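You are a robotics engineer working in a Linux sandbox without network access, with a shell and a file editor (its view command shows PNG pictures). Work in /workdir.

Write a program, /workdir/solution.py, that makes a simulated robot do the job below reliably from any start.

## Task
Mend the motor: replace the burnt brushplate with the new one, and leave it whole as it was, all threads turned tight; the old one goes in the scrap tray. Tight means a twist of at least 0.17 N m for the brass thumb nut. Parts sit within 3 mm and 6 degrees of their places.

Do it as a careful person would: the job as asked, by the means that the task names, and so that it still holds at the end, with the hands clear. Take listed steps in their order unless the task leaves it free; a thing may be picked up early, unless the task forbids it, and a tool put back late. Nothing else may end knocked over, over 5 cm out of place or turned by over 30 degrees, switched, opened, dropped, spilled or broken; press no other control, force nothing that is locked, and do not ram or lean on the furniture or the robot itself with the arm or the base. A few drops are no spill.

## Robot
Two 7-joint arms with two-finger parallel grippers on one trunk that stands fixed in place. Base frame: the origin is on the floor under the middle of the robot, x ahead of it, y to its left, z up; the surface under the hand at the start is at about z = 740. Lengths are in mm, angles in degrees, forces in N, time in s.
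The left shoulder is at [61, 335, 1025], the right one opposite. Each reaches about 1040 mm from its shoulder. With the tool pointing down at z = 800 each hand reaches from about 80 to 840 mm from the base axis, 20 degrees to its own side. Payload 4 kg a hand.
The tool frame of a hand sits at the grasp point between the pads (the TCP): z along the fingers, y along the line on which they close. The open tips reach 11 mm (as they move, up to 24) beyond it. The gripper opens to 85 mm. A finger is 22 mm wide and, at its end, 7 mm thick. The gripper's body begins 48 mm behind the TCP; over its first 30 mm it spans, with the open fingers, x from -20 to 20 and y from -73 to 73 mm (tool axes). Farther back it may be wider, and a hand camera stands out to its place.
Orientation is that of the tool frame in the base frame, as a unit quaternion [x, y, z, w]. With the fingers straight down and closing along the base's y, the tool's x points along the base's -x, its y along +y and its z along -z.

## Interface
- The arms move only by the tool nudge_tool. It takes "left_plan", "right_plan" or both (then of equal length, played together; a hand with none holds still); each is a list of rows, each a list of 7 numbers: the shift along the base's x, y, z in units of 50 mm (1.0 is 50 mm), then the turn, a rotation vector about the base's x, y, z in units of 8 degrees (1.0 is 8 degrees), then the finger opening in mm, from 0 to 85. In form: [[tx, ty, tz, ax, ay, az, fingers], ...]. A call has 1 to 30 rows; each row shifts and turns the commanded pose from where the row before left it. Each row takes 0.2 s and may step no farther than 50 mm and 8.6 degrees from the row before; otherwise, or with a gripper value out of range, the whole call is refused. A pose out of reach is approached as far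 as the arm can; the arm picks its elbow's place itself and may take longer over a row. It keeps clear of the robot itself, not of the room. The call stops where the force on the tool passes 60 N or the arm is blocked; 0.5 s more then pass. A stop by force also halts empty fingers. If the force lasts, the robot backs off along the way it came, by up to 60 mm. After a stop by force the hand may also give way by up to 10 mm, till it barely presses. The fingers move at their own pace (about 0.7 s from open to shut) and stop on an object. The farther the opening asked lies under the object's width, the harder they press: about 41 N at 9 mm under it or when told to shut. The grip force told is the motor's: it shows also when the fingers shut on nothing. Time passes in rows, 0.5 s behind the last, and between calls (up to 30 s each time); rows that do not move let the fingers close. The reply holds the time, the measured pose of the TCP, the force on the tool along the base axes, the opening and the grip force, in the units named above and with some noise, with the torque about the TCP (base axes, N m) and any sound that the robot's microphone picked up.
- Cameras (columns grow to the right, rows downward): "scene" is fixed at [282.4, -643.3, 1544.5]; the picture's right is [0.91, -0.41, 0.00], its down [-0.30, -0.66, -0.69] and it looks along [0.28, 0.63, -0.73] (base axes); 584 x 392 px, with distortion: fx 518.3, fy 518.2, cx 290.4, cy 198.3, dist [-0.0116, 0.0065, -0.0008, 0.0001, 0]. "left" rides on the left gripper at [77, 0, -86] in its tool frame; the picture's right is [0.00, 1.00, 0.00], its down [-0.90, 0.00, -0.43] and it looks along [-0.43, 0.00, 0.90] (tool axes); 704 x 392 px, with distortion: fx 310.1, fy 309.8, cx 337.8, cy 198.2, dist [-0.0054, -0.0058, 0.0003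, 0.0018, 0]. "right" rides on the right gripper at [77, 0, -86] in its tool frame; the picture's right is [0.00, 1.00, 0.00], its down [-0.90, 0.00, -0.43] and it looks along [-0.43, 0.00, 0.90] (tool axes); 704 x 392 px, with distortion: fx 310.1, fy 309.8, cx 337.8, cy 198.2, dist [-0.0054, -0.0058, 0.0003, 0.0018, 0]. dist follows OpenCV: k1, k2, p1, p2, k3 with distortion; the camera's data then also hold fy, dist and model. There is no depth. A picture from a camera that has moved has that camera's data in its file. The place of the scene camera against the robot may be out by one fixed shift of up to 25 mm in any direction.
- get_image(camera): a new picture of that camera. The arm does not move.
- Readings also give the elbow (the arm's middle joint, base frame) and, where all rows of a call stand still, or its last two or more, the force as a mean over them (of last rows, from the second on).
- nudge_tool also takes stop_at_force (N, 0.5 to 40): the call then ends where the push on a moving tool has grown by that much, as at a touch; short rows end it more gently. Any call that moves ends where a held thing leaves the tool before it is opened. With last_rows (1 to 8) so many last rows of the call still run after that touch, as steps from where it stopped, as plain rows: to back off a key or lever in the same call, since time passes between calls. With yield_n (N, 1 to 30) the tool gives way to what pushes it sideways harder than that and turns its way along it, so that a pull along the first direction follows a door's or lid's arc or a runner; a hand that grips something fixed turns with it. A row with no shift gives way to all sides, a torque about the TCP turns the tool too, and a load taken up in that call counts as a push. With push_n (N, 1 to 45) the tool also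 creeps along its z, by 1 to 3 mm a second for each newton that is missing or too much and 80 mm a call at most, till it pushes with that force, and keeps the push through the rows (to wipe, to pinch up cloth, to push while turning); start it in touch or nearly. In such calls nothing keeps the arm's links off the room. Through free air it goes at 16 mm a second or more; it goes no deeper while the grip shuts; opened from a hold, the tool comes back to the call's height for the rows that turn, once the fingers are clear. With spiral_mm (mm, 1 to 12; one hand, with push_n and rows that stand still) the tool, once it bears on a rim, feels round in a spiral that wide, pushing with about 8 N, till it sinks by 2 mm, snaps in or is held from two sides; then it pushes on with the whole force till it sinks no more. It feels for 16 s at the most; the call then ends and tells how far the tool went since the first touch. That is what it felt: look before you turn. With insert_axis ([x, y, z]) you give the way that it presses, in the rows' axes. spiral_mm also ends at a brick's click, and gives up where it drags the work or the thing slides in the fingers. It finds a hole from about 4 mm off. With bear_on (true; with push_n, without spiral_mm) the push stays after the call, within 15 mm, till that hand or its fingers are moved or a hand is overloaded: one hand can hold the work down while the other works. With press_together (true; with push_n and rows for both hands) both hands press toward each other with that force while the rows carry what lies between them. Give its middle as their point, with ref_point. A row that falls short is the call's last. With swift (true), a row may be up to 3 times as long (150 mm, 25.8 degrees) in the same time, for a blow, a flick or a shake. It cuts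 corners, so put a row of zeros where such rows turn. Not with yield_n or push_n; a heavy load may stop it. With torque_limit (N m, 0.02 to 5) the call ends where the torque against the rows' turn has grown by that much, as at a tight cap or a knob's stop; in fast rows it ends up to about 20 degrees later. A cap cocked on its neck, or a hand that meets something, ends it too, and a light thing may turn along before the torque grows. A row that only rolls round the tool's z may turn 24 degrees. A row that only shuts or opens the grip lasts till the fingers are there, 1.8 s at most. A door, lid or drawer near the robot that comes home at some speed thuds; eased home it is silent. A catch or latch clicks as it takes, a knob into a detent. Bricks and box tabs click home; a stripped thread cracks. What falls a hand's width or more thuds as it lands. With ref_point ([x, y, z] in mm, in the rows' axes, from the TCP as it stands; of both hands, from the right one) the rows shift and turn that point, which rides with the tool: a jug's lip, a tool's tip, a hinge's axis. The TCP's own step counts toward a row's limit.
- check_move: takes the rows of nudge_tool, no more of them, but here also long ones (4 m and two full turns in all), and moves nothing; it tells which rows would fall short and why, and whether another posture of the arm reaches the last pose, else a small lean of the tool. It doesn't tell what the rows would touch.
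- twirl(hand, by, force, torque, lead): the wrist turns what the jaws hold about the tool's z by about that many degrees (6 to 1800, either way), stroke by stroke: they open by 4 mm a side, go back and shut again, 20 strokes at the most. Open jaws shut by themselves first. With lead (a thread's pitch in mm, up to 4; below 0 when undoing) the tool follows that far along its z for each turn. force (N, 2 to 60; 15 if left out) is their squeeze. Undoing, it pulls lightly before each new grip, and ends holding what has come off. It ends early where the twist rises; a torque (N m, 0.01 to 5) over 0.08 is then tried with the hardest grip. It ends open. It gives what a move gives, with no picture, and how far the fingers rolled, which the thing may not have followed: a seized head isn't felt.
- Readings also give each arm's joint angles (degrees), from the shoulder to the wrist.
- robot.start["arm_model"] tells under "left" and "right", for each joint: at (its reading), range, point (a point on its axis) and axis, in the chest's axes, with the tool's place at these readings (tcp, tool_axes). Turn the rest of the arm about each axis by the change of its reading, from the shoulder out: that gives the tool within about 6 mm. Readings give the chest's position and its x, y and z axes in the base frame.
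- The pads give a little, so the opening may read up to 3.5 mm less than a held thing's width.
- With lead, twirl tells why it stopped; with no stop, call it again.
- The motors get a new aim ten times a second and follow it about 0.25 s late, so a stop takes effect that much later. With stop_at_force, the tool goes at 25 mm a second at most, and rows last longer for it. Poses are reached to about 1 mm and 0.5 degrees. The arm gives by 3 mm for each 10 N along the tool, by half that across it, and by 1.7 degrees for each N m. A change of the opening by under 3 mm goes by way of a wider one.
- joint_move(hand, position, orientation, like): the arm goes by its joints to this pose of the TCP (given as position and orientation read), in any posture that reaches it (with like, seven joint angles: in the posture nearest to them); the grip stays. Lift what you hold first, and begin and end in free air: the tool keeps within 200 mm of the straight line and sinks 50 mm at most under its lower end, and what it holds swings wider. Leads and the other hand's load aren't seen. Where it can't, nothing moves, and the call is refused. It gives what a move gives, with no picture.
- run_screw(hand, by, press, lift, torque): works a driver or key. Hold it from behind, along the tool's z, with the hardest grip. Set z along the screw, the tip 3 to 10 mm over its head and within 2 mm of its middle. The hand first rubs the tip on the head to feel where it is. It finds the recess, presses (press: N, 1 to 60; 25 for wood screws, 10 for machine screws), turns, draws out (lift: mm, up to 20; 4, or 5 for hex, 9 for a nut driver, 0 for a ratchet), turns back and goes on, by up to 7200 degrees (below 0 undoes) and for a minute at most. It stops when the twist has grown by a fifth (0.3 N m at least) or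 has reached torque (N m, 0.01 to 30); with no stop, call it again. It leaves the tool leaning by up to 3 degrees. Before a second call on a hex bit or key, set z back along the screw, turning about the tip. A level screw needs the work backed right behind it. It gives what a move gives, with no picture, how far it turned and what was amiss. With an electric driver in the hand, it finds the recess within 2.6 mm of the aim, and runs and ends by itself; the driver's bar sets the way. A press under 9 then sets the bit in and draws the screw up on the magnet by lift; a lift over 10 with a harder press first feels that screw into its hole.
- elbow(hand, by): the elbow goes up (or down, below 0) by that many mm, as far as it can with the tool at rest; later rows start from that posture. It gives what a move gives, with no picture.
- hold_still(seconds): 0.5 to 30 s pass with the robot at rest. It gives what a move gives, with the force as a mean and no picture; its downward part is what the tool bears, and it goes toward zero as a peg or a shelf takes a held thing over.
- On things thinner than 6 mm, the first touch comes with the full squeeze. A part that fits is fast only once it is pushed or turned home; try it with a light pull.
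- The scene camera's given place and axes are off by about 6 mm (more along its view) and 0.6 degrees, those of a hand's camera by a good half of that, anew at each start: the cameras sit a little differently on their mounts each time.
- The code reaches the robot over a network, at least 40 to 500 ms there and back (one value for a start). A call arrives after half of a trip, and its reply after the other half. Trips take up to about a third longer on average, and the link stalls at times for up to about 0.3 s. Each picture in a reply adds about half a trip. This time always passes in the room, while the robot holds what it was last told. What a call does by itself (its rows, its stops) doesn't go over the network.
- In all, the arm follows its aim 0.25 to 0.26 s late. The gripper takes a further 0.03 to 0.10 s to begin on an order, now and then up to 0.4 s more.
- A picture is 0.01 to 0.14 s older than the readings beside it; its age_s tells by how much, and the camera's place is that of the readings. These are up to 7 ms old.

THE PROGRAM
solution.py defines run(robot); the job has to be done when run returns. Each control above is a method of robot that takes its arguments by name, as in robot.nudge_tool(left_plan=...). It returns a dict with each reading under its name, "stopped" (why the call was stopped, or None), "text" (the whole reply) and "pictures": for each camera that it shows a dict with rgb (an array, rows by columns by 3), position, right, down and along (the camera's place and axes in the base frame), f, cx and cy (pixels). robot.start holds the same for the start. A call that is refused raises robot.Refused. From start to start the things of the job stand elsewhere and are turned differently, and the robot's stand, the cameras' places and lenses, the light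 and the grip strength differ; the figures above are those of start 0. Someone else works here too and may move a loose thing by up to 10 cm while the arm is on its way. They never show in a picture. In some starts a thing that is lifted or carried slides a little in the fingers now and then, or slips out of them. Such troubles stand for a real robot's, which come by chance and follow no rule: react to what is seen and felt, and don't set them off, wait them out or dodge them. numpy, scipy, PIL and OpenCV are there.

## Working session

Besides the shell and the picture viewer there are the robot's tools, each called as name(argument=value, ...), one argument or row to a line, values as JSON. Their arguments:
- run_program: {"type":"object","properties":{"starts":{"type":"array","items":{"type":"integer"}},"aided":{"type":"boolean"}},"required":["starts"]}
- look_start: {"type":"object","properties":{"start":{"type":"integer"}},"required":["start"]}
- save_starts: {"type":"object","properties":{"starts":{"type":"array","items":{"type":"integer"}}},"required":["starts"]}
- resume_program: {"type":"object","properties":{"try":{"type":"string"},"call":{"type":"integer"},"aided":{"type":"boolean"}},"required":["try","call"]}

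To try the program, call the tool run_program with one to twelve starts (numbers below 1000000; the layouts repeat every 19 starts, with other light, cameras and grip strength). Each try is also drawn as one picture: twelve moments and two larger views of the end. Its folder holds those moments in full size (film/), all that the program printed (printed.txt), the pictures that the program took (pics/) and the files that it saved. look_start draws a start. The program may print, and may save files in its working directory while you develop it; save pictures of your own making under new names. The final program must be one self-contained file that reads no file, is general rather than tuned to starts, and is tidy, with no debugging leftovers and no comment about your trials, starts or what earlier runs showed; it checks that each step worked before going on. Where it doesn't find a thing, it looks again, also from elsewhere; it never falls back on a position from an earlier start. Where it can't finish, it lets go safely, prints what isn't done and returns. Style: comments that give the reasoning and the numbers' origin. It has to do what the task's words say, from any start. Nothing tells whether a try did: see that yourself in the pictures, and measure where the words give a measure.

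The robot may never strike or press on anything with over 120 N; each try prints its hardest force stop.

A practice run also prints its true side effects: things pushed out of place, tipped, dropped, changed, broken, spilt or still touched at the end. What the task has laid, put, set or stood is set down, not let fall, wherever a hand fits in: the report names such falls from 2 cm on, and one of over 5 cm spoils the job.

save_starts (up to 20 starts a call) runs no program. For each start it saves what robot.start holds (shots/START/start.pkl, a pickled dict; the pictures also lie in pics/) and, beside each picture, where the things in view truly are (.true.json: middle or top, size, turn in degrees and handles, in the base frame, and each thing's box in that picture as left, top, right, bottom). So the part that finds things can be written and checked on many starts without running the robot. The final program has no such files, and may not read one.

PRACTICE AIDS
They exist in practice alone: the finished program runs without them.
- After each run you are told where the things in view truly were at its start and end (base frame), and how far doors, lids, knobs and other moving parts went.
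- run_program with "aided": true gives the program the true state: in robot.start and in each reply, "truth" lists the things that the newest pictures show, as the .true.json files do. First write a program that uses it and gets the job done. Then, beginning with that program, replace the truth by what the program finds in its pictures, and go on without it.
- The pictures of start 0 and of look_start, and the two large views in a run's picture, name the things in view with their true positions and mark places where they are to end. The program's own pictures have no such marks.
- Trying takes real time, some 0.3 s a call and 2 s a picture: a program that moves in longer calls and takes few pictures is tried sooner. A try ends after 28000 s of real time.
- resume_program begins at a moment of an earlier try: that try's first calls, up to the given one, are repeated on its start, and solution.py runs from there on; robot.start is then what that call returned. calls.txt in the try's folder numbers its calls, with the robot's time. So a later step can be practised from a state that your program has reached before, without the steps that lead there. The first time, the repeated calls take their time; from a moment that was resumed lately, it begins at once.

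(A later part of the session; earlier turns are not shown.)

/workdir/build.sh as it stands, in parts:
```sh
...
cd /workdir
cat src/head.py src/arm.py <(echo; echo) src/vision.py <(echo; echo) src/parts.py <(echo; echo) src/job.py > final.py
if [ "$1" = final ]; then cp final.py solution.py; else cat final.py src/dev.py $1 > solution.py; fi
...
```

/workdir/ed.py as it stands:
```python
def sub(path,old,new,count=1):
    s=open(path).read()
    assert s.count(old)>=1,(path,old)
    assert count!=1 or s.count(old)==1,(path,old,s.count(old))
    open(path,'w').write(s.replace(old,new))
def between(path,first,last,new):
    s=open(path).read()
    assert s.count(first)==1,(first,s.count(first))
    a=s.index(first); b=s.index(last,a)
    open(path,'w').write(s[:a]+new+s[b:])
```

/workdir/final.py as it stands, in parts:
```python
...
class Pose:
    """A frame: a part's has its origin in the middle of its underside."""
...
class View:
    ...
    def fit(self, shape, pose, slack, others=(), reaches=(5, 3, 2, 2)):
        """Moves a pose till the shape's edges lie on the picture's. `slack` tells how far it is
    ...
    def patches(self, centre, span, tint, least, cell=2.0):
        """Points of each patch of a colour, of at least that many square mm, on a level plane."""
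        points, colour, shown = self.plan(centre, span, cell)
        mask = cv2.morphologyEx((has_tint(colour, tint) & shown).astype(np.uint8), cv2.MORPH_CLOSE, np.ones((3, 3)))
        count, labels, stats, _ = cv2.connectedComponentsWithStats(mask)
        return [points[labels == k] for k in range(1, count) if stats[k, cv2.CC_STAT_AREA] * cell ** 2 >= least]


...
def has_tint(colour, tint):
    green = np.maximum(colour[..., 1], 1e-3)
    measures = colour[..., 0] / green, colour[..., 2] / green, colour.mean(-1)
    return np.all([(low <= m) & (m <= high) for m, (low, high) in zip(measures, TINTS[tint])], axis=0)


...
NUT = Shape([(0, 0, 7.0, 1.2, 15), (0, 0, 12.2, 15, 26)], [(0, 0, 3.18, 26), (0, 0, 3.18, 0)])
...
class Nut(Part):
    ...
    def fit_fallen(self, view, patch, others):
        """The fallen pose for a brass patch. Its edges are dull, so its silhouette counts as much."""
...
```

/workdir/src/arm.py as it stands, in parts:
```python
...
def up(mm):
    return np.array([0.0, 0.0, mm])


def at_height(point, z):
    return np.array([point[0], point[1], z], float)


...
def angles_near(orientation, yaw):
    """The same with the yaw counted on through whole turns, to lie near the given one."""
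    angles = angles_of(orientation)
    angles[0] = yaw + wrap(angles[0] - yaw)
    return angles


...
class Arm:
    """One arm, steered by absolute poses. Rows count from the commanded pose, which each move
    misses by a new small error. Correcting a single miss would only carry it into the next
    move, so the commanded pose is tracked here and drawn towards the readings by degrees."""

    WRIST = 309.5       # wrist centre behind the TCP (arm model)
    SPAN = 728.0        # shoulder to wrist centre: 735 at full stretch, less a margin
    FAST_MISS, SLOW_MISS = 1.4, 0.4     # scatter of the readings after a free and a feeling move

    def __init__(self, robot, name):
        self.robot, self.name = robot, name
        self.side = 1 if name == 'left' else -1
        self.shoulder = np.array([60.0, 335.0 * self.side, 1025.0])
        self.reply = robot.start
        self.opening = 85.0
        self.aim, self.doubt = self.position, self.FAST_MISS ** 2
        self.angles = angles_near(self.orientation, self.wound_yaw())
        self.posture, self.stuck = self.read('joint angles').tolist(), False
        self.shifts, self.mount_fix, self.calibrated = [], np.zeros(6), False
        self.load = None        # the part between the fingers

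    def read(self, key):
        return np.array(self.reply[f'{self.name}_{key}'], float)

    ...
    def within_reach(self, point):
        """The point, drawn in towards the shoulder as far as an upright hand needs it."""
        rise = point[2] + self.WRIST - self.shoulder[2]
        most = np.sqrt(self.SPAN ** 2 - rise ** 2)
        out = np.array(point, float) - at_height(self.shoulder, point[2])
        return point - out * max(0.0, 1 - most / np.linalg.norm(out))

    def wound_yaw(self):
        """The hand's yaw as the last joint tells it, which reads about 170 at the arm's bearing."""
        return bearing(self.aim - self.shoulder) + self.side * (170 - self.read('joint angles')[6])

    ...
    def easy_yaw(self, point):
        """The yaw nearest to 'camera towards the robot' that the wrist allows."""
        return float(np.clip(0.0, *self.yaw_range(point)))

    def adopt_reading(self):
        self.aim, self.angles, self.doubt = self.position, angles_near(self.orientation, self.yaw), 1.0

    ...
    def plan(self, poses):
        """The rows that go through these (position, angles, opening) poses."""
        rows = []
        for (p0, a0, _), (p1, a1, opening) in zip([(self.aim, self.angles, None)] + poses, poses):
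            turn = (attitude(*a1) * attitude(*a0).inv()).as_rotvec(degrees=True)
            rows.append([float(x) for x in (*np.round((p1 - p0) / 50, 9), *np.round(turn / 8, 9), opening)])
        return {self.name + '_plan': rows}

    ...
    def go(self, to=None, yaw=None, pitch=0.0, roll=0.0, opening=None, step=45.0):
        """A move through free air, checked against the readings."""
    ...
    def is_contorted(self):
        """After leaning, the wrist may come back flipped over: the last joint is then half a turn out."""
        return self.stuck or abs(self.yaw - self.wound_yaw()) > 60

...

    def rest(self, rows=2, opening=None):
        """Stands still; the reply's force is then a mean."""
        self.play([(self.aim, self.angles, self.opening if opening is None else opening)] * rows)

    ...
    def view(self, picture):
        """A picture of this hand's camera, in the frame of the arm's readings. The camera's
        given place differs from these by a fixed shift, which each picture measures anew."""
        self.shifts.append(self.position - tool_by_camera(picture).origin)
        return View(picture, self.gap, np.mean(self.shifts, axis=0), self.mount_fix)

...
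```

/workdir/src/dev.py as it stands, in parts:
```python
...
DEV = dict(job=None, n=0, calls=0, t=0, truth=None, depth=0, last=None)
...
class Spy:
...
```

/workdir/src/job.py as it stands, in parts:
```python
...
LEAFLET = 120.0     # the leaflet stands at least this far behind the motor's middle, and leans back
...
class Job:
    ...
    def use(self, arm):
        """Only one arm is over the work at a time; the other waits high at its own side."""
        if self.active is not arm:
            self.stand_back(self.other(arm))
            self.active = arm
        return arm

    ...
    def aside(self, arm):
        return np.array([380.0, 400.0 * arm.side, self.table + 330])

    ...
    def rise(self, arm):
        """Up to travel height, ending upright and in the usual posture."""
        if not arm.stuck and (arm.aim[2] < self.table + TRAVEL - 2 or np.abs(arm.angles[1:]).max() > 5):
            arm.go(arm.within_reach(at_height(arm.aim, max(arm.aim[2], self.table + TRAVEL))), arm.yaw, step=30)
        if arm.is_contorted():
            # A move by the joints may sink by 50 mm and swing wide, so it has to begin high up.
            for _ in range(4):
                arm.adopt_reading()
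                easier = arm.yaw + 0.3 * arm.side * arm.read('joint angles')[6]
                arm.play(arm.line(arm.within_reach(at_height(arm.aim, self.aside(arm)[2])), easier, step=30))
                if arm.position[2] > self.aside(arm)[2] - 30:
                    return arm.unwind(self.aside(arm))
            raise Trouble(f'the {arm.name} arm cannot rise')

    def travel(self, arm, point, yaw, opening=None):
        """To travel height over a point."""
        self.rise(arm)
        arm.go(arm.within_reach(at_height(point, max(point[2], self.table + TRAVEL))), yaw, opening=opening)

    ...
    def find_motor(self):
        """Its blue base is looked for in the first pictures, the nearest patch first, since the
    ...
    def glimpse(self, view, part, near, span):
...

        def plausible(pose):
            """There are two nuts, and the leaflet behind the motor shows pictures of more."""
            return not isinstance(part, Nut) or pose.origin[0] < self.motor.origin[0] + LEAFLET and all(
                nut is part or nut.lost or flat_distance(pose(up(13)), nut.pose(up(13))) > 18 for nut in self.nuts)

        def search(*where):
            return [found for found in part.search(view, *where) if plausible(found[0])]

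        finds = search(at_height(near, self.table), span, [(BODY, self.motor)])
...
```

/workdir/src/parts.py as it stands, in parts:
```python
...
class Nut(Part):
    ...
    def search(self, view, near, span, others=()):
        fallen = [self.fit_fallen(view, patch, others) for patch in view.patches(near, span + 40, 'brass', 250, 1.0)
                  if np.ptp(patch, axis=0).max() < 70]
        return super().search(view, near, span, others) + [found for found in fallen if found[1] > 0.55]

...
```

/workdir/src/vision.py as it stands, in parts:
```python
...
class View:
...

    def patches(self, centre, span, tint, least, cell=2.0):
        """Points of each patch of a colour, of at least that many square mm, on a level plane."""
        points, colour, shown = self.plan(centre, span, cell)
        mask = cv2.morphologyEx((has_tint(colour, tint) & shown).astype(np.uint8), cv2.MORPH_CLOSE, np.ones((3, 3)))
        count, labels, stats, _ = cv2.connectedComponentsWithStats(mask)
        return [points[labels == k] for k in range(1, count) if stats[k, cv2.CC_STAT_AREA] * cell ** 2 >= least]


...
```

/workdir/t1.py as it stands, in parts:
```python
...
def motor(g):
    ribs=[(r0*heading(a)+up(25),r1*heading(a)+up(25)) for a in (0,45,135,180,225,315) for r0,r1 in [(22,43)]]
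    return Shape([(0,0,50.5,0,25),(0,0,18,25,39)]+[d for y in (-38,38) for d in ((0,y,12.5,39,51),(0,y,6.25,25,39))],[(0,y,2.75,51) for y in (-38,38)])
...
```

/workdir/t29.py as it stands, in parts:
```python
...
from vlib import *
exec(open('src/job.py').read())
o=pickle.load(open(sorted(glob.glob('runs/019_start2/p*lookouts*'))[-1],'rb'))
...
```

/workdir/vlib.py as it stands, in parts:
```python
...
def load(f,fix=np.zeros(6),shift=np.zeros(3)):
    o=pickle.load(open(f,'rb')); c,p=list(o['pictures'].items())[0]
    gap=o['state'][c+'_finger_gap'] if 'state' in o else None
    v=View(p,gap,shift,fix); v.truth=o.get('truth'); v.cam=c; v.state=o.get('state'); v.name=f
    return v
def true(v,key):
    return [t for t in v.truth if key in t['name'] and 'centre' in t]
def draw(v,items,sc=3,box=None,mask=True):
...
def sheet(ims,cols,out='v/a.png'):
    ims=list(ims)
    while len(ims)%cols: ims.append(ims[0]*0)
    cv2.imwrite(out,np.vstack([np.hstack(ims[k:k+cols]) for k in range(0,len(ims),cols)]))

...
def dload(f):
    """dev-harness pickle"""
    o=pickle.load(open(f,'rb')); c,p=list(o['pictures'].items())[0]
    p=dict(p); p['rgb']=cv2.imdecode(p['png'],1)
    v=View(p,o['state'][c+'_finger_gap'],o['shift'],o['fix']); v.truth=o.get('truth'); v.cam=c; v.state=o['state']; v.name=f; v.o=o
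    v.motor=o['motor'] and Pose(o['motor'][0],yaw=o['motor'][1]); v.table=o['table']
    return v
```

```bash
cd /workdir && sed -n 82,128p runs/021_start1/log.txt | sed -E 's/ T \[[^]]*\]//; s/ +/ /g' | cut -c1-250; cat > t31.py <<'E'
from vlib import *
import glob
ims=[]
for f in sys.argv[1:]:
    v=dload(f); print(f,[(t['name'],t.get('centre'),t.get('tilt')) for t in v.truth if 'nut' in t['name']])
    ims.append(draw(v,[],sc=1))
sheet(ims,2)
E
python3 t31.py runs/021_start1/p073_lookouts.pkl runs/021_start1/p078_lookouts.pkl runs/021_start1/p080_lookouts.pkl runs/021_start1/p082_lookouts.pkl runs/021_start1/p084_lookouts.pkl runs/021_start1/p086_sight.pkl
```

```text
[ 55 150.1] < confirm right nut: err [-0.6 0.2 0.3] yaw 0.0 tilt 90.0 | true [516.0, 102.0, 752.0] 172.0 90
[ 55 150.1] > lean_over
[ 56 152.3] nudge r 4 [514.5 115.2 910.9] d [-1.2 -0.4 0.8] [-4.5 0.1 0.1] F [-0.5, -0.4, 0.0] gap 84.7 0.1 J7 [ 50. 59. 92. 105.]
[ 57 155.7] nudge r 13 [514.1 95.9 910.6] d [-0.2 1.2 0.5] [-98.4 0.1 -0.1] F [-0.3, 0.2, 0.5] gap 84.7 0.0 J7 [54. 47. 86. 15.]
[ 59 157.2] nudge r 3 [515.2 95.1 861.8] d [ 0.9 0.4 -1.3] [-98.4 0.2 0. ] F [-0.3, -0.1, -0.1] gap 84.7 0.0 J7 [58. 48. 80. 13.]
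[ 59 157.2] < lean_over ((array([514.3, 94.7, 766.1]), np.float64(-98.26491883827981), np.int64(0)), True, 0.0)
[ 60 158.9] nudge r 5 [513.4 95. 785.3] d [-0.9 0.3 0.9] [-98.4 -0. 0.2] F [0.3, -0.8, 0.2] gap 37.5 0.0 J7 [63. 52. 72. 10.]
[ 61 160.0] nudge r 2 [513.4 95. 785.6] d [-0.8 0.2 1.1] [-98.4 -0. 0.2] F [-1.1, -0.8, -0.1] gap 37.5 0.0 J7 [63. 52. 72. 10.]
[ 62 161.7] nudge r 5 {'stop_at_force': 6.0} [514.7 95.4 767.2] d [0.4 0.7 1.1] [-98.4 -0. 0.2] F [-0.5, -0.3, 0.2] gap 37.5 0.1 J7 [63. 52. 70. 10.]
[ 63 163.1] nudge r 1 [514.7 95.4 767.1] d [0.1 0.2 0.3] [-98.4 -0. 0.2] F [1.2, 0.9, -0.3] gap 24.0 38.4 J7 [63. 52. 70. 10.]
[ 64 164.2] nudge r 2 [514.7 95.4 767.1] d [0.1 0.2 0.3] [-98.4 -0. 0.2] F [0.4, -0.7, -0.7] gap 24.0 37.7 J7 [63. 52. 70. 10.]
[ 64 164.2] > lift right nut
[ 65 165.1] nudge r 1 {'stop_at_force': 20.0} [514.2 95.3 767.8] d [-0.4 0.1 -0.8] [-98.4 -0. 0.2] F [0.5, -0.6, -0.7] gap 24.0 38.0 J7 [63. 52. 70. 10.]
[ 66 167.0] nudge r 6 [514. 93.7 912. ] d [-0.4 -1.5 1.9] [-98.4 -0. 0.2] F [-0.7, 1.2, -0.9] gap 24.0 37.9 J7 [55. 46. 85. 15.]
[ 66 167.0] > lean_over
[ 67 168.9] nudge r 5 [392. -22.3 910.9] d [-0.4 -0.5 0.8] [-115.2 0.2 0.1] F [0.3, 0.1, 0.0] gap 0.0 30.8 J7 [ 96. 40. 67. -14.] heard: thud
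[ 69 170.0] nudge r 7 [392.4 -22.2 910.7] d [ 0. -0.4 47.6] [-115.2 0.2 0.1] F [0.1, 0.7, -0.1] gap 0.0 29.9 J7 [ 96. 40. 67. -14.] stopped in row 1 (right hand): the held thing left the tool
[ 69 170.0] TROUBLE right arm stopped in row 1 (right hand): the held thing left the tool
[ 69 170.0] > free_hand
[ 70 171.3] nudge r 3 [392.1 -22. 910.8] d [-0.3 0.2 0.1] [-115.2 0.2 0.1] F [-0.4, -0.2, 0.4] gap 0.0 30.6 J7 [ 96. 40. 67. -14.]
[ 71 172.6] nudge r 1 [392.1 -22.1 910.8] d [-0.3 0.1 0.1] [-115.2 0.2 0.1] F [-0.3, 0.6, -0.2] gap 29.9 0.0 J7 [ 96. 40. 67. -14.]
[ 71 172.6] > find_missing
[ 71 172.6] > hunt right nut
[ 72 176.3] nudge r 15 [375.2 -3.5 974.9] d [-0.3 0.6 -0.2] [ 0.2 -0. -0.2] F [-0.1, -0.2, 0.8] gap 84.7 0.1 J7 [89. 54. 91. 87.]
[ 73 176.3] picture lookouts
[ 73 176.3] < hunt right nut: err [-19.9 -1.9 13.6] yaw 0.0 tilt 0.0 | true [585.0, 38.0, 850.0] -90.0 0
[ 74 180.6] nudge r 6 [565.9 36.5 928.1] d [0.8 0.4 1.5] [ 4.7 -0.2 -0.3] F [0.5, -0.3, 0.1] gap 84.7 0.0 J7 [ 51. 67. 98. 120.]
[ 75 180.6] picture sight
[ 75 180.6] > confirm right nut
[ 75 180.6] TROUBLE the right nut is not seen where it should be
[ 75 180.6] > free_hand
[ 76 184.5] nudge r 3 [565.5 36.8 928.4] d [0.2 0.6 1.4] [ 4.7 -0.1 -0.2] F [0.1, 0.2, 0.6] gap 84.7 0.0 J7 [ 51. 67. 98. 120.]
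[ 76 184.5] > find_missing
[ 76 184.5] > hunt right nut
[ 77 185.9] nudge r 3 [540.3 38.1 974.8] d [ 0.2 2. -0.3] [ 0.2 0.1 -0.1] F [0.4, 0.4, 1.7] gap 84.7 0.1 J7 [ 52. 63. 100. 113.]
[ 78 185.9] picture lookouts
[ 79 190.9] nudge r 4 [558.7 128.6 974.7] d [ 0.9 0.2 -0.4] [ 0.2 -0. -0.1] F [0.2, 0.7, -0.9] gap 84.7 0.0 J7 [ 17. 68. 106. 127.]
[ 80 190.9] picture lookouts
[ 81 196.0] nudge r 7 [ 559.8 -132.1 972.2] d [-0. -2.4 -2.9] [ 0.1 -0. -0.1] F [0.1, 0.1, 0.4] gap 84.7 0.0 J7 [ 71. 62. 98. 118.]
[ 82 196.0] picture lookouts
[ 83 202.3] nudge r 9 [369.2 127.4 975.1] d [-0.6 -2.9 -0. ] [ 0.1 -0. -0.2] F [-0.5, -0.1, -0.9] gap 84.7 0.0 J7 [67. 58. 96. 88.]
[ 84 202.3] picture lookouts
[ 84 202.3] < hunt right nut: err [-20. 6.5 13.6] yaw 0.0 tilt 0.0 | true [585.0, 38.0, 850.0] -90.0 0
[ 85 207.4] nudge r 6 [565.6 41.8 927.4] d [ 0.6 -2.7 0.8] [ 4.9 -0.2 -0.3] F [-0.5, 0.2, -0.1] gap 84.7 0.1 J7 [ 50. 66. 97. 120.]
[ 86 207.4] picture sight
[ 86 207.4] > confirm right nut
[ 86 207.4] TROUBLE the right nut is not seen where it should be
runs/021_start1/p073_lookouts.pkl [('brass thumb nut', [585.0, 38.0, 850.0], 0), ('brass thumb nut', [368.0, -106.0, 751.0], 71)]
runs/021_start1/p078_lookouts.pkl [('brass thumb nut', [585.0, 38.0, 850.0], 0), ('brass thumb nut', [368.0, -106.0, 751.0], 71)]
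runs/021_start1/p080_lookouts.pkl [('brass thumb nut', [585.0, 38.0, 850.0], 0), ('brass thumb nut', [368.0, -106.0, 751.0], 71)]
runs/021_start1/p082_lookouts.pkl [('brass thumb nut', [585.0, 38.0, 850.0], 0), ('brass thumb nut', [368.0, -106.0, 751.0], 71)]
runs/021_start1/p084_lookouts.pkl [('brass thumb nut', [585.0, 38.0, 850.0], 0), ('brass thumb nut', [368.0, -106.0, 751.0], 71)]
runs/021_start1/p086_sight.pkl [('brass thumb nut', [585.0, 38.0, 850.0], 0), ('brass thumb nut', [368.0, -106.0, 751.0], 71)]
```

View /workdir/v/a.png

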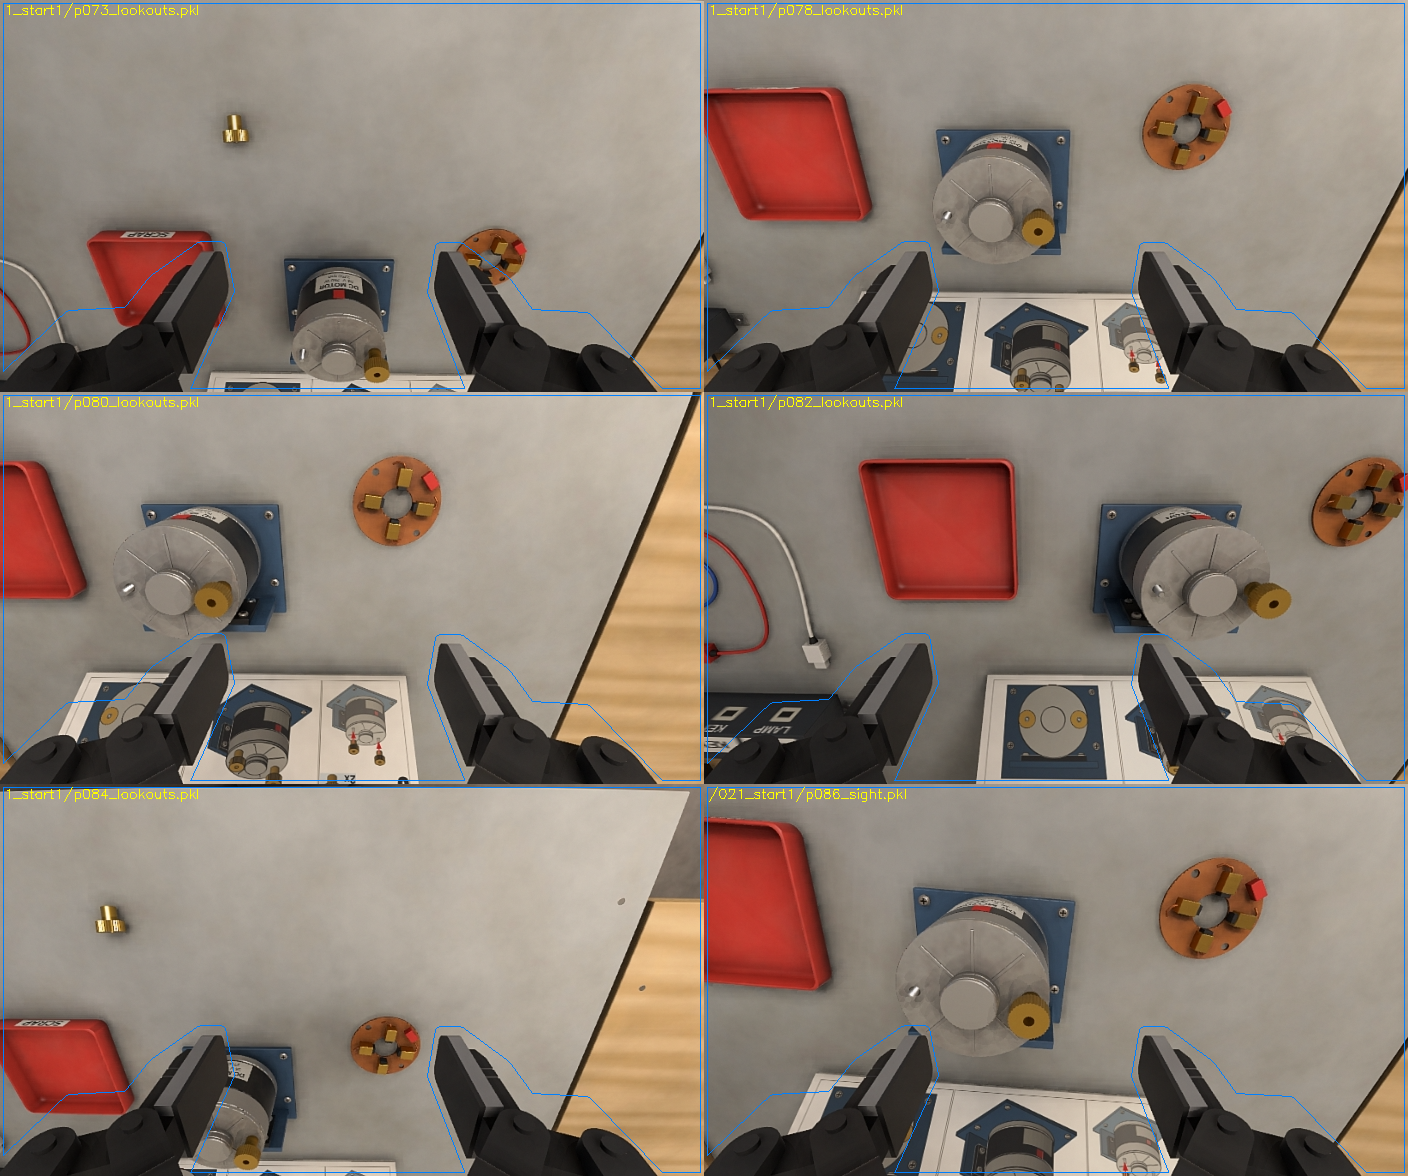

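```bash
cd /workdir && cat > t32.py <<'E'
from vlib import *
import glob
ims=[]
for f in sys.argv[1:]:
    v=dload(f)
    for t in true(v,'nut'):
        c=np.array(t['centre'])
        if c[2]>800: continue
        n=Nut('n',Pose(at_height(c,v.table)))
        P=v.patches(at_height(c,v.table),60,'brass',20,1.0)
        print(f,[(len(p),np.ptp(p,axis=0)[:2]) for p in P])
        for p in P:
            if len(p)>200:
                po,s=n.fit_fallen(v,p,[]); print(po(up(13))-c,po.tilt,s, v.fit(NUT,po,[0]*6)[1])
                ims.append(draw(v,[(NUT,po)],sc=6,box=400))
        pts,col,sh=v.plan(at_height(c,v.table),40,1.0)
        m=has_tint(col,'brass')
        ims.append(cv2.resize(np.clip(col[...,::-1]*150,0,255).astype(np.uint8),(400,400),interpolation=0))
        ims.append(cv2.resize(np.dstack([m*255]*3).astype(np.uint8),(400,400),interpolation=0))
sheet(ims,3)
E
python3 t32.py runs/021_start1/p073_lookouts.pkl runs/021_start1/p084_lookouts.pkl; cat t27.py
```

```text
runs/021_start1/p073_lookouts.pkl [(221, array([26., 14.])), (43, array([11.,  3.])), (31, array([11.,  2.]))]
[-1.54 -0.32  0.04] 70.5 0.4577707571205303 0.5398665621208479
runs/021_start1/p084_lookouts.pkl [(363, array([26., 23.]))]
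[-1.1   2.81  0.04] 70.5 0.48151788175005106 0.5037451497298169
# nut search on all recorded pictures with a nut on the table; also false finds
from vlib import *
import glob,time,collections
pat=sys.argv[1]
R=collections.defaultdict(list); T=[]
for f in sorted(glob.glob(pat)):
    if re.search('measure_hold|measure_motor|check_tray',f): continue
    v=dload(f)
    if not v.motor: continue
    nuts=[t for t in true(v,'nut')]
    low=[t for t in nuts if t['centre'][2]<760]
    if not low: continue
    n=Nut('n',Pose([0,0,0])); near=at_height(v.state[v.cam+'_position'],v.table)
    t0=time.time(); finds=n.search(v,near,260 if 'look' in f else 60,[(BODY,v.motor)]); T.append(time.time()-t0)
    for t in low:
        c=np.array(t['centre'])
        if flat_distance(c,near)>(200 if 'look' in f else 40): continue
        mine=sorted([x for x in finds if flat_distance(x[0](up(13)),c)<18],key=lambda x:-x[1])
        ok=mine and abs(mine[0][0].tilt-t['tilt'])<5
        wrong=max([s for p,s in mine if abs(p.tilt-t['tilt'])>=5],default=0)
        if not ok or mine[0][1]-wrong<0.05: print('MISS' if not ok else 'close',f,t['centre'],t['tilt'],[(round(p.tilt),round(s,2)) for p,s in mine])
        if ok: R[round(t['tilt'],-1),'look' in f].append((flat_distance(mine[0][0](up(13)),c),mine[0][1],wrong))
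    for p,s in finds:
        if all(flat_distance(p(up(13)),t['centre'])>18 for t in low): print('FALSE',f,p.origin,round(p.tilt),round(s,2),[(t['name'],t['centre']) for t in v.truth if 'centre' in t and flat_distance(t['centre'],p.origin)<70])
for k,r in sorted(R.items()):
    a=np.array(r); print(k,len(a),'err',np.percentile(a[:,0],[50,100]),'support',np.percentile(a[:,1],[0,50]),'wrong',a[:,2].max())
print('time',np.mean(T),max(T))
```

View /workdir/v/a.png

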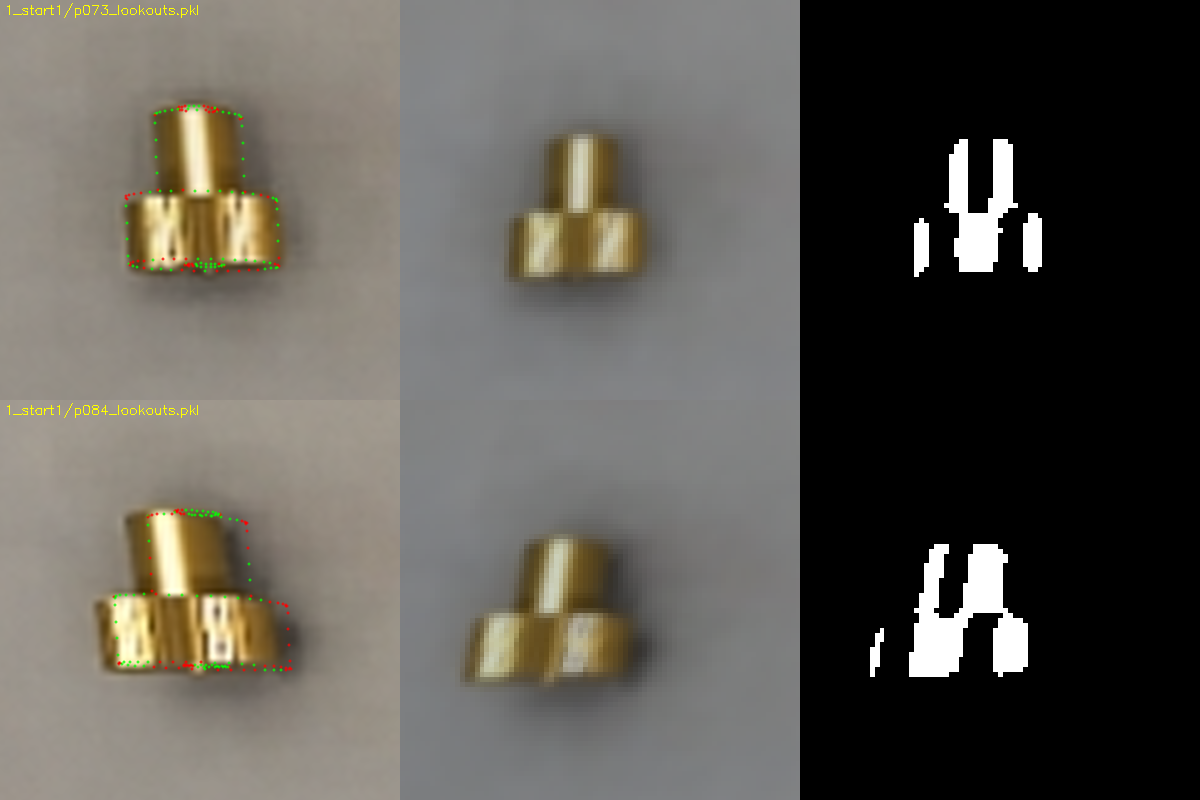

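```bash
cd /workdir && grep -c "joint [lr]" runs/0{18,19,20,21}_*/log.txt | grep -v ":0"; python3 - <<'E'
import pickle,glob
s=pickle.load(open(sorted(glob.glob('shots/*/start.pkl'))[0],'rb'))
for h in ('left','right'):
    m=s['arm_model'][h]
    print(h, m if not isinstance(m,dict) else '')
    if isinstance(m,dict):
        for k,v in m.items(): print(' ',k,v if k!='joints' else '')
        for j in m.get('joints',[]): print('   ',j)
E
cat t30.py; grep -n "J7 \[ *[0-9]*\. *-\?1[0-9][0-9]\. *-" runs/0{19,20,21}_*/log.txt | cut -d: -f1 | uniq -c
```

```text
left 
  at [14.15, 20.97, -25.43, 70.4, 8.84, 90.5, 141.96]
  range [[-175.0, 175.0], [-126.0, 126.0], [-175.0, 175.0], [2.0, 145.0], [-175.0, 175.0], [-117.0, 117.0], [-175.0, 175.0]]
  point [[60.0, 330.0, -128.4], [61.3, 335.2, 0.0], [135.9, 323.0, 196.4], [205.0, 299.6, 393.9], [365.4, 166.3, 396.7], [448.7, 101.0, 397.6], [448.6, 100.8, 230.1]]
  axis [[0.0, 0.0, -1.0], [0.2444, 0.9697, 0.0], [0.347, -0.0875, 0.9338], [0.6095, 0.7778, -0.1537], [0.7879, -0.6157, 0.0087], [0.6157, 0.788, 0.0], [0.0001, 0.0, -1.0]]
  slides [False, False, False, False, False, False, False]
  tcp [448.6, 100.8, 88.1]
  tool_axes [[-1.0, -0.0005, -0.0001], [-0.0005, 1.0, 0.0], [0.0001, 0.0, -1.0]]
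right 
  at [-14.94, 14.45, -48.09, 78.79, 10.7, 91.39, 148.05]
  range [[-175.0, 175.0], [-126.0, 126.0], [-175.0, 175.0], [2.0, 145.0], [-175.0, 175.0], [-117.0, 117.0], [-175.0, 175.0]]
  point [[60.0, -330.0, -128.4], [58.6, -335.2, 0.0], [107.7, -354.9, 203.7], [155.1, -363.1, 408.6], [328.5, -247.5, 415.0], [418.3, -191.3, 417.6], [418.2, -191.1, 250.1]]
  axis [[0.0, 0.0, 1.0], [0.2578, 0.9662, 0.0], [-0.2411, 0.0643, -0.9684], [-0.5241, 0.8311, 0.1857], [-0.8481, -0.5293, -0.0247], [-0.5295, 0.8483, 0.0002], [-0.0003, -0.0004, 1.0]]
  slides [False, False, False, False, False, False, False]
  tcp [418.3, -191.0, 108.1]
  tool_axes [[-1.0, -0.0004, -0.0003], [-0.0004, 1.0, 0.0005], [0.0003, 0.0004, -1.0]]
from vlib import *
import glob
for f in sorted(glob.glob(sys.argv[1])):
    o=pickle.load(open(f,'rb')); c=list(o['pictures'])[0]; s=o['state']; p=np.array(s[c+'_position']); a=angles_of(Rotation.from_quat(s[c+'_orientation']))
    side=1 if c=='left' else -1; b=bearing(p-[60,335*side,0]); J=np.array(s[c+'_joint angles'])
    print(f[9:],c[0],p.round(),a.round(),'J',J.round(),'dev',round(wrap(J[6]-170+side*(a[0]-b))),np.round(s[c+'_elbow']))
     16 runs/021_start2/log.txt
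```

```bash
cd /workdir && cp -r src src_021 && cat ed.py && python3 - <<'E'
from ed import *
between('src/arm.py', "    def unwind(self, point):", "        self.adopt_reading()\n\n    def rest", '''    def tool_at(self, joints):
        """The tool's pose at these joint angles, by the arm model."""
        tool = Pose(self.model['tcp'], Rotation.from_matrix(np.transpose(self.model['tool_axes'])))
        for point, axis, turn in list(zip(self.model['point'], self.model['axis'], joints - self.model['at']))[::-1]:
            turn = Rotation.from_rotvec(np.multiply(axis, turn), degrees=True)
            tool = Pose(point - turn.apply(point), turn) * tool
        return Pose(self.reply['chest position'], Rotation.from_matrix(np.transpose(self.reply['chest axes']))) * tool

    def unwind(self):
        """Goes back into the posture that the arm began in: the upper joints first, then the wrist,
        which turns over while it is nearly straight. Long moves by the joints would be refused."""
        now, first = self.read('joint angles'), self.model['at']
        way = np.array([now, [*first[:4], *now[4:]], [*first[:4], now[4], np.sign(now[5]) * 10, now[6]],
                        [*first[:5], 10, first[6]], first])
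        for a, b in zip(way, way[1:]):
            for joints in np.linspace(a, b, int(np.abs(b - a).max() / 45) + 2)[1:]:
                tool = self.tool_at(joints)
                self.reply = self.robot.joint_move(hand=self.name, position=tool.origin.tolist(),
                                                   orientation=tool.turn.as_quat().tolist(), like=joints.tolist())
        self.adopt_reading()
        self.angles, self.stuck = angles_near(self.orientation, self.wound_yaw()), False

    def rest''') if False else None
E
grep -n "def between" -A12 ed.py; python3 - <<'E'
import pickle,glob
s=pickle.load(open(sorted(glob.glob('/workdir/shots/*/start.pkl'))[0],'rb'))
print({k:(v if k not in('pictures','arm_model','truth','text') else '...') for k,v in s.items()})
for f in sorted(glob.glob('/workdir/shots/*/start.pkl')):
    s=pickle.load(open(f,'rb')); print(f[15:-10],s['left_position'],s['right_position'],s['left_joint angles'],s['right_joint angles'],s['chest position'])
E
```

```text
def sub(path,old,new,count=1):
    s=open(path).read()
    assert s.count(old)>=1,(path,old)
    assert count!=1 or s.count(old)==1,(path,old,s.count(old))
    open(path,'w').write(s.replace(old,new))
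def between(path,first,last,new):
    s=open(path).read()
    assert s.count(first)==1,(first,s.count(first))
    a=s.index(first); b=s.index(last,a)
    open(path,'w').write(s[:a]+new+s[b:])
6:def between(path,first,last,new):
7-    s=open(path).read()
8-    assert s.count(first)==1,(first,s.count(first))
9-    a=s.index(first); b=s.index(last,a)
10-    open(path,'w').write(s[:a]+new+s[b:])
{'stopped': None, 'text': '...', 'time': 0.0, 'left_position': [448.6, 101.1, 1112.9], 'left_orientation': [-0.001, 1.0, 0.0, 0.0], 'left_wrist_force': [-0.5, 0.2, 1.7], 'left_ft_torque': [0.01, 0.01, 0.04], 'left_finger_gap': 85.4, 'left_grip_force': 0.0, 'left_joint angles': [14.1, 21.0, -25.4, 70.4, 8.8, 90.5, 142.0], 'left_elbow': [201.7, 296.8, 1421.1], 'right_position': [418.4, -190.9, 1133.0], 'right_orientation': [0.0, 1.0, 0.0, 0.0], 'right_wrist_force': [-0.8, 0.6, 0.8], 'right_ft_torque': [0.01, -0.03, -0.03], 'right_finger_gap': 85.4, 'right_grip_force': 0.0, 'right_joint angles': [-14.9, 14.5, -48.1, 78.8, 10.7, 91.4, 148.1], 'right_elbow': [155.7, -362.5, 1433.5], 'chest position': [0.1, -0.1, 1024.8], 'chest axes': [[1.0, 0.0004, 0.0], [-0.0004, 1.0, 0.0], [0.0, 0.0, 1.0]], 'pictures': '...', 'arm_model': '...'}
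0 [448.6, 101.1, 1112.9] [418.4, -190.9, 1133.0] [14.1, 21.0, -25.4, 70.4, 8.8, 90.5, 142.0] [-14.9, 14.5, -48.1, 78.8, 10.7, 91.4, 148.1] [0.1, -0.1, 1024.8]
1 [426.0, 173.1, 1071.1] [502.3, -207.4, 1047.9] [-4.9, 15.6, -37.0, 87.0, 9.5, 80.5, 147.3] [-15.6, 28.9, -51.2, 78.9, 22.3, 82.6, 145.1] [-0.0, 0.0, 1024.7]
10 [482.6, 340.6, 1064.0] [366.5, -85.0, 1136.9] [43.2, 24.2, 67.7, 86.2, -22.4, 84.5, -155.2] [37.7, 10.7, -1.0, 77.8, 0.2, 91.5, 141.4] [-0.0, 0.1, 1024.9]
11 [426.0, 173.6, 1112.5] [419.0, -189.9, 1101.9] [-18.9, 20.7, -61.6, 79.8, 18.1, 89.9, 138.9] [-16.9, 15.4, -50.5, 84.1, 11.8, 86.0, 146.6] [0.1, 0.2, 1024.8]
12 [445.0, 115.2, 1103.2] [466.8, -278.4, 1077.5] [12.6, 19.4, -24.6, 74.1, 8.0, 88.1, 143.8] [-39.8, 34.3, -82.7, 83.4, 34.0, 91.3, 139.5] [-0.0, 0.1, 1024.9]
13 [429.7, 163.5, 1075.7] [426.7, -170.7, 1129.6] [2.4, 15.3, -28.8, 85.2, 7.4, 81.4, 148.5] [-4.8, 15.2, -38.5, 76.9, 9.4, 91.1, 147.5] [0.0, 0.0, 1024.9]
14 [428.4, 167.1, 1122.7] [494.5, -225.4, 1029.1] [-7.2, 16.6, -43.2, 77.5, 11.3, 90.3, 145.2] [-20.5, 29.0, -54.3, 83.9, 23.6, 79.1, 145.2] [0.1, -0.1, 1024.8]
15 [404.8, 218.0, 1107.4] [445.6, -113.3, 1126.7] [1.9, 7.6, -18.5, 87.5, 2.4, 85.3, 159.5] [10.7, 20.1, -28.7, 69.6, 9.5, 92.6, 142.6] [0.1, 0.2, 1024.7]
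16 [430.0, 163.5, 1089.1] [415.6, -197.1, 1129.6] [-16.9, 22.4, -61.0, 82.5, 19.5, 86.4, 136.6] [-19.2, 14.5, -52.4, 80.2, 11.5, 90.7, 147.8] [0.0, -0.1, 1024.8]
17 [430.2, 162.0, 1083.1] [435.9, -146.4, 1126.4] [-1.5, 16.2, -35.0, 83.7, 9.3, 83.0, 146.5] [0.4, 17.8, -37.0, 74.1, 10.6, 91.5, 144.2] [0.1, 0.2, 1024.7]
18 [430.4, 161.6, 1132.7] [392.0, -240.9, 1120.2] [6.2, 14.4, -24.8, 75.3, 6.0, 91.6, 149.9] [-46.9, 22.9, -89.2, 87.2, 22.9, 92.1, 138.7] [-0.1, -0.2, 1024.7]
2 [393.6, 237.5, 1103.1] [525.9, -136.9, 1032.8] [-11.0, 6.1, -29.6, 90.4, 3.1, 84.3, 161.3] [1.4, 32.3, -37.7, 71.7, 19.3, 82.2, 142.7] [0.1, 0.1, 1024.9]
3 [448.0, 104.0, 1083.1] [529.2, -370.2, 1035.1] [12.5, 21.1, -26.7, 76.0, 9.4, 85.1, 141.5] [29.1, 29.5, 56.5, 81.0, -24.4, 82.4, -152.9] [-0.1, -0.1, 1024.8]
4 [468.2, 276.1, 1087.5] [440.0, -133.1, 1073.6] [-36.2, 27.2, -70.0, 81.5, 25.5, 88.6, 147.8] [-1.4, 21.0, -42.0, 81.2, 14.0, 83.2, 139.6] [-0.0, 0.1, 1024.9]
5 [447.4, 105.4, 1065.1] [422.1, -182.0, 1109.1] [13.2, 21.1, -25.0, 79.0, 8.8, 81.8, 142.0] [-18.3, 17.9, -56.3, 81.7, 14.8, 88.2, 142.9] [0.0, 0.1, 1024.5]
6 [425.6, 174.4, 1065.5] [477.1, -260.7, 1038.1] [-20.1, 22.2, -62.1, 87.6, 19.7, 82.0, 137.1] [-34.2, 32.8, -72.4, 87.0, 31.3, 83.1, 140.7] [-0.1, 0.1, 1024.7]
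7 [435.7, 147.1, 1117.5] [507.7, -279.7, 1043.6] [7.9, 16.0, -25.1, 76.1, 6.7, 89.4, 147.8] [-34.7, 39.9, -78.4, 81.0, 39.0, 89.5, 139.2] [0.2, 0.0, 1024.7]
8 [440.4, 132.5, 1085.9] [492.4, -230.0, 1064.6] [7.0, 18.5, -29.1, 79.4, 8.9, 84.4, 144.3] [-24.5, 30.3, -63.2, 79.2, 26.8, 86.4, 143.0] [0.1, -0.1, 1024.9]
9 [408.4, 211.3, 1096.9] [421.9, -183.2, 1079.4] [-7.7, 9.7, -31.7, 88.0, 5.1, 83.8, 155.7] [-17.0, 17.5, -52.9, 86.7, 14.0, 82.7, 143.7] [-0.0, 0.2, 1024.9]
```

View /workdir/start0/pics/000_scene.png

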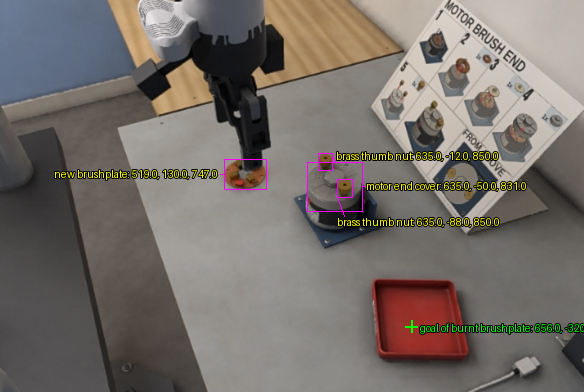

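```bash
cd /workdir && python3 - <<'E'
from ed import *
between('src/arm.py', "    def unwind(self, point):", "    def rest(self", '''    def tool_at(self, joints):
        """The tool's pose at these joint angles, by the arm model."""
        model = self.model
        tool = Pose(model['tcp'], Rotation.from_matrix(np.transpose(model['tool_axes'])))
        for point, axis, change in list(zip(model['point'], model['axis'], joints - model['at']))[::-1]:
            turn = Rotation.from_rotvec(np.multiply(axis, change), degrees=True)
            tool = Pose(point - turn.apply(point), turn) * tool
        return Pose(self.reply['chest position'], Rotation.from_matrix(np.transpose(self.reply['chest axes']))) * tool

    def unwind(self):
        """Goes into the usual posture: the upper joints first, then the wrist, which turns over
        while it is nearly straight. The steps are small, since wide swings would be refused."""
        now, usual = self.read('joint angles'), self.POSTURE
        way = np.array([now, [*usual[:4], *now[4:]], [*usual[:4], now[4], np.sign(now[5]) * 10, now[6]],
                        [*usual[:5], 10, usual[6]], usual])
        for a, b in zip(way, way[1:]):
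            for joints in np.linspace(a, b, int(np.abs(b - a).max() / 45) + 2)[1:]:
                tool = self.tool_at(joints)
                self.reply = self.robot.joint_move(hand=self.name, position=tool.origin.tolist(),
                                                   orientation=tool.turn.as_quat().tolist(), like=joints.tolist())
                self.adopt_reading()
        self.angles, self.stuck = angles_near(self.orientation, self.wound_yaw()), False

''')
sub('src/arm.py', "        self.posture, self.stuck = self.read('joint angles').tolist(), False\n", "        self.model, self.stuck = robot.start['arm_model'][name], False\n")
sub('src/arm.py', "    FAST_MISS, SLOW_MISS = 1.4, 0.4 ", "    POSTURE = (14, 12, -25, 80, 5, 89, 145)     # elbow up, forearm inwards, fingers down\n    FAST_MISS, SLOW_MISS = 1.4, 0.4 ")
sub('src/job.py', "                    return arm.unwind(self.aside(arm))", "                    return arm.unwind()")
sub('src/job.py', "            # A move by the joints may sink by 50 mm and swing wide, so it has to begin high up.", "            # A move by the joints swings wide, so it has to begin above the leaflet's top.")
sub('src/vision.py', '''    def patches(self, centre, span, tint, least, cell=2.0):
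        """Points of each patch of a colour, of at least that many square mm, on a level plane."""
        points, colour, shown = self.plan(centre, span, cell)
        mask = cv2.morphologyEx((has_tint(colour, tint) & shown).astype(np.uint8), cv2.MORPH_CLOSE, np.ones((3, 3)))
''', '''    def patches(self, centre, span, tint, least, cell=2.0, bridge=3):
        """Points of each patch of a colour, of at least that many square mm, on a level plane.
        Gaps of less than `bridge` cells count as part of it."""
        points, colour, shown = self.plan(centre, span, cell)
        mask = (has_tint(colour, tint) & shown).astype(np.uint8)
        mask = cv2.morphologyEx(mask, cv2.MORPH_CLOSE, np.ones((bridge, bridge)))
''')
sub('src/parts.py', '''        fallen = [self.fit_fallen(view, patch, others) for patch in view.patches(near, span + 40, 'brass', 250, 1.0)
                  if np.ptp(patch, axis=0).max() < 70]
''', '''        # Streaks of glare, up to 8 mm wide, cross a lying nut.
        patches = view.patches(near, span + 40, 'brass', 250, cell=1.0, bridge=9)
        fallen = [self.fit_fallen(view, patch, others) for patch in patches if np.ptp(patch, axis=0).max() < 70]
''')
between('src/job.py', "        def plausible(pose):", "        def search(*where):", '''        def plausible(pose):
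            """The other nut may be on this line of sight, and the leaflet shows pictures of more."""
            ray = pose(Nut.head) - view.eye
            return not isinstance(part, Nut) or pose.origin[0] < self.motor.origin[0] + LEAFLET and all(
                np.linalg.norm(np.cross(ray, nut.pose(Nut.head) - view.eye)) > 16 * np.linalg.norm(ray)
                for nut in self.nuts if nut is not part and not nut.lost)

''')
E
(time python3 t27.py 'runs/02[01]_*/p*.pkl') 2>&1 | cut -c1-250 | tail -40
```

```text
FALSE runs/020_start11/p251_lookouts.pkl [630.56  84.35 746.9 ] 70 0.59 []
FALSE runs/020_start14/p080_lookouts.pkl [748.14 -20.4  746.7 ] 70 0.56 [('motor leaflet', [757.0, 49.0, 873.0])]
FALSE runs/020_start15/p082_lookouts.pkl [728.86 -32.28 746.4 ] 70 0.64 []
FALSE runs/020_start15/p319_lookouts.pkl [732.7   29.68 746.4 ] 70 0.69 []
MISS runs/021_start1/p082_lookouts.pkl [368.0, -106.0, 751.0] 71 []
FALSE runs/021_start1/p082_lookouts.pkl [ 840.73 -150.19  746.7 ] 70 0.68 []
FALSE runs/021_start1/p082_lookouts.pkl [841.03 -76.95 746.7 ] 70 0.68 []
MISS runs/021_start1/p093_lookouts.pkl [368.0, -106.0, 751.0] 71 []
FALSE runs/021_start1/p093_lookouts.pkl [ 839.99 -151.64  746.7 ] 71 0.67 []
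FALSE runs/021_start1/p093_lookouts.pkl [839.32 -72.33 746.7 ] 70 0.64 []
MISS runs/021_start1/p104_lookouts.pkl [368.0, -106.0, 751.0] 71 []
FALSE runs/021_start1/p104_lookouts.pkl [ 840.09 -150.44  746.7 ] 70 0.68 []
FALSE runs/021_start1/p104_lookouts.pkl [838.95 -71.62 746.7 ] 70 0.61 []
MISS runs/021_start1/p115_lookouts.pkl [368.0, -106.0, 751.0] 71 []
FALSE runs/021_start1/p115_lookouts.pkl [ 839.77 -154.28  746.7 ] 71 0.67 []
FALSE runs/021_start1/p115_lookouts.pkl [840.29 -74.1  746.7 ] 70 0.63 []
MISS runs/021_start1/p126_lookouts.pkl [368.0, -106.0, 751.0] 71 []
FALSE runs/021_start1/p126_lookouts.pkl [ 840.72 -151.    746.7 ] 70 0.67 []
FALSE runs/021_start1/p126_lookouts.pkl [839.81 -71.98 746.7 ] 70 0.66 []
MISS runs/021_start1/p137_lookouts.pkl [368.0, -106.0, 751.0] 71 []
FALSE runs/021_start1/p137_lookouts.pkl [ 840.58 -150.7   746.7 ] 70 0.68 []
FALSE runs/021_start1/p137_lookouts.pkl [840.74 -77.33 746.7 ] 70 0.67 []
FALSE runs/021_start10/p171_lookouts.pkl [670.48 197.85 752.  ] 90 0.66 []
MISS runs/021_start10/p184_lookouts.pkl [339.0, 13.0, 752.0] 90 []
FALSE runs/021_start11/p223_lookouts.pkl [654.59  85.73 746.5 ] 70 0.57 []
FALSE runs/021_start14/p290_lookouts.pkl [ 713.34 -106.31  740.  ] 0 0.51 []
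(0, False) 144 err [0.47 1.03] support [0.85 0.93] wrong 0.6009586219287764
(0, True) 10 err [0.72 1.3 ] support [0.85 0.89] wrong 0.6918114323792732
(70, False) 82 err [0.45 1.22] support [0.66 0.8 ] wrong 0.5405220035683861
(70, True) 46 err [0.58 1.83] support [0.62 0.82] wrong 0.5864405347539431
(90, False) 30 err [0.49 1.05] support [0.67 0.77] wrong 0.0
(90, True) 24 err [0.8  1.79] support [0.68 0.71] wrong 0.0
(180, False) 19 err [0.42 1.02] support [0.78 0.81] wrong 0.5943743807775249
(180, True) 18 err [0.67 1.5 ] support [0.76 0.81] wrong 0.7664779113194737
time 0.636939005782971 2.2925219535827637

real	4m42.595s
user	4m36.316s
sys	0m8.346s
```

```bash
cd /workdir && grep -n "POSTURE\|def unwind\|def tool_at" src/arm.py && grep -n "def plausible" -A7 src/job.py && cat > src/exp4.py <<'E'


def run(robot):
    job = DEV['job'] = Job(Spy(robot))
    job.find_motor()
    for arm in job.arms:
        job.use(arm)
        point = arm.within_reach(job.motor.origin + [-90, 50 * arm.side, 330])
        job.travel(arm, point, arm.easy_yaw(point))
        arm.stuck = True; job.rise(arm)
        print(arm.name, 'usual', arm.position, arm.angles, arm.read('joint angles'))
        u = arm.POSTURE
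        for joints in ([*u[:5], 50, u[6]], [*u[:5], 10, u[6]], [*u[:4], 70, 0, 80], [*u[:4], 150, -10, 0], [*u[:4], 150, -50, 0], [*u[:4], 160, -89, -20]):
            joints = np.array(joints, float); tool = arm.tool_at(joints)
            arm.reply = job.robot.joint_move(hand=arm.name, position=tool.origin.tolist(), orientation=tool.turn.as_quat().tolist(), like=joints.tolist())
            arm.adopt_reading()
        print('flipped', arm.position, arm.angles, arm.read('joint angles'))
        arm.go(point, 0.0)
        arm.go(point - up(150), 0.0)
        print('low', arm.position, arm.angles, arm.read('joint angles'), arm.is_contorted())
        t = DEV['t']; job.rise(arm)
        print('unwound', round(DEV['t'] - t), arm.position, arm.angles, arm.read('joint angles'), arm.is_contorted())
        job.travel(arm, point, arm.easy_yaw(point))
        print('back', arm.position, arm.angles, arm.read('joint angles'), arm.is_contorted())
E
./build.sh src/exp4.py
```

```text
63:    POSTURE = (14, 12, -25, 80, 5, 89, 145)     # elbow up, forearm inwards, fingers down
204:    def tool_at(self, joints):
213:    def unwind(self):
216:        now, usual = self.read('joint angles'), self.POSTURE
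228:        def plausible(pose):
229-            """The other nut may be on this line of sight, and the leaflet shows pictures of more."""
230-            ray = pose(Nut.head) - view.eye
231-            return not isinstance(part, Nut) or pose.origin[0] < self.motor.origin[0] + LEAFLET and all(
232-                np.linalg.norm(np.cross(ray, nut.pose(Nut.head) - view.eye)) > 16 * np.linalg.norm(ray)
233-                for nut in self.nuts if nut is not part and not nut.lost)
234-
235-        def search(*where):
1675 solution.py
```

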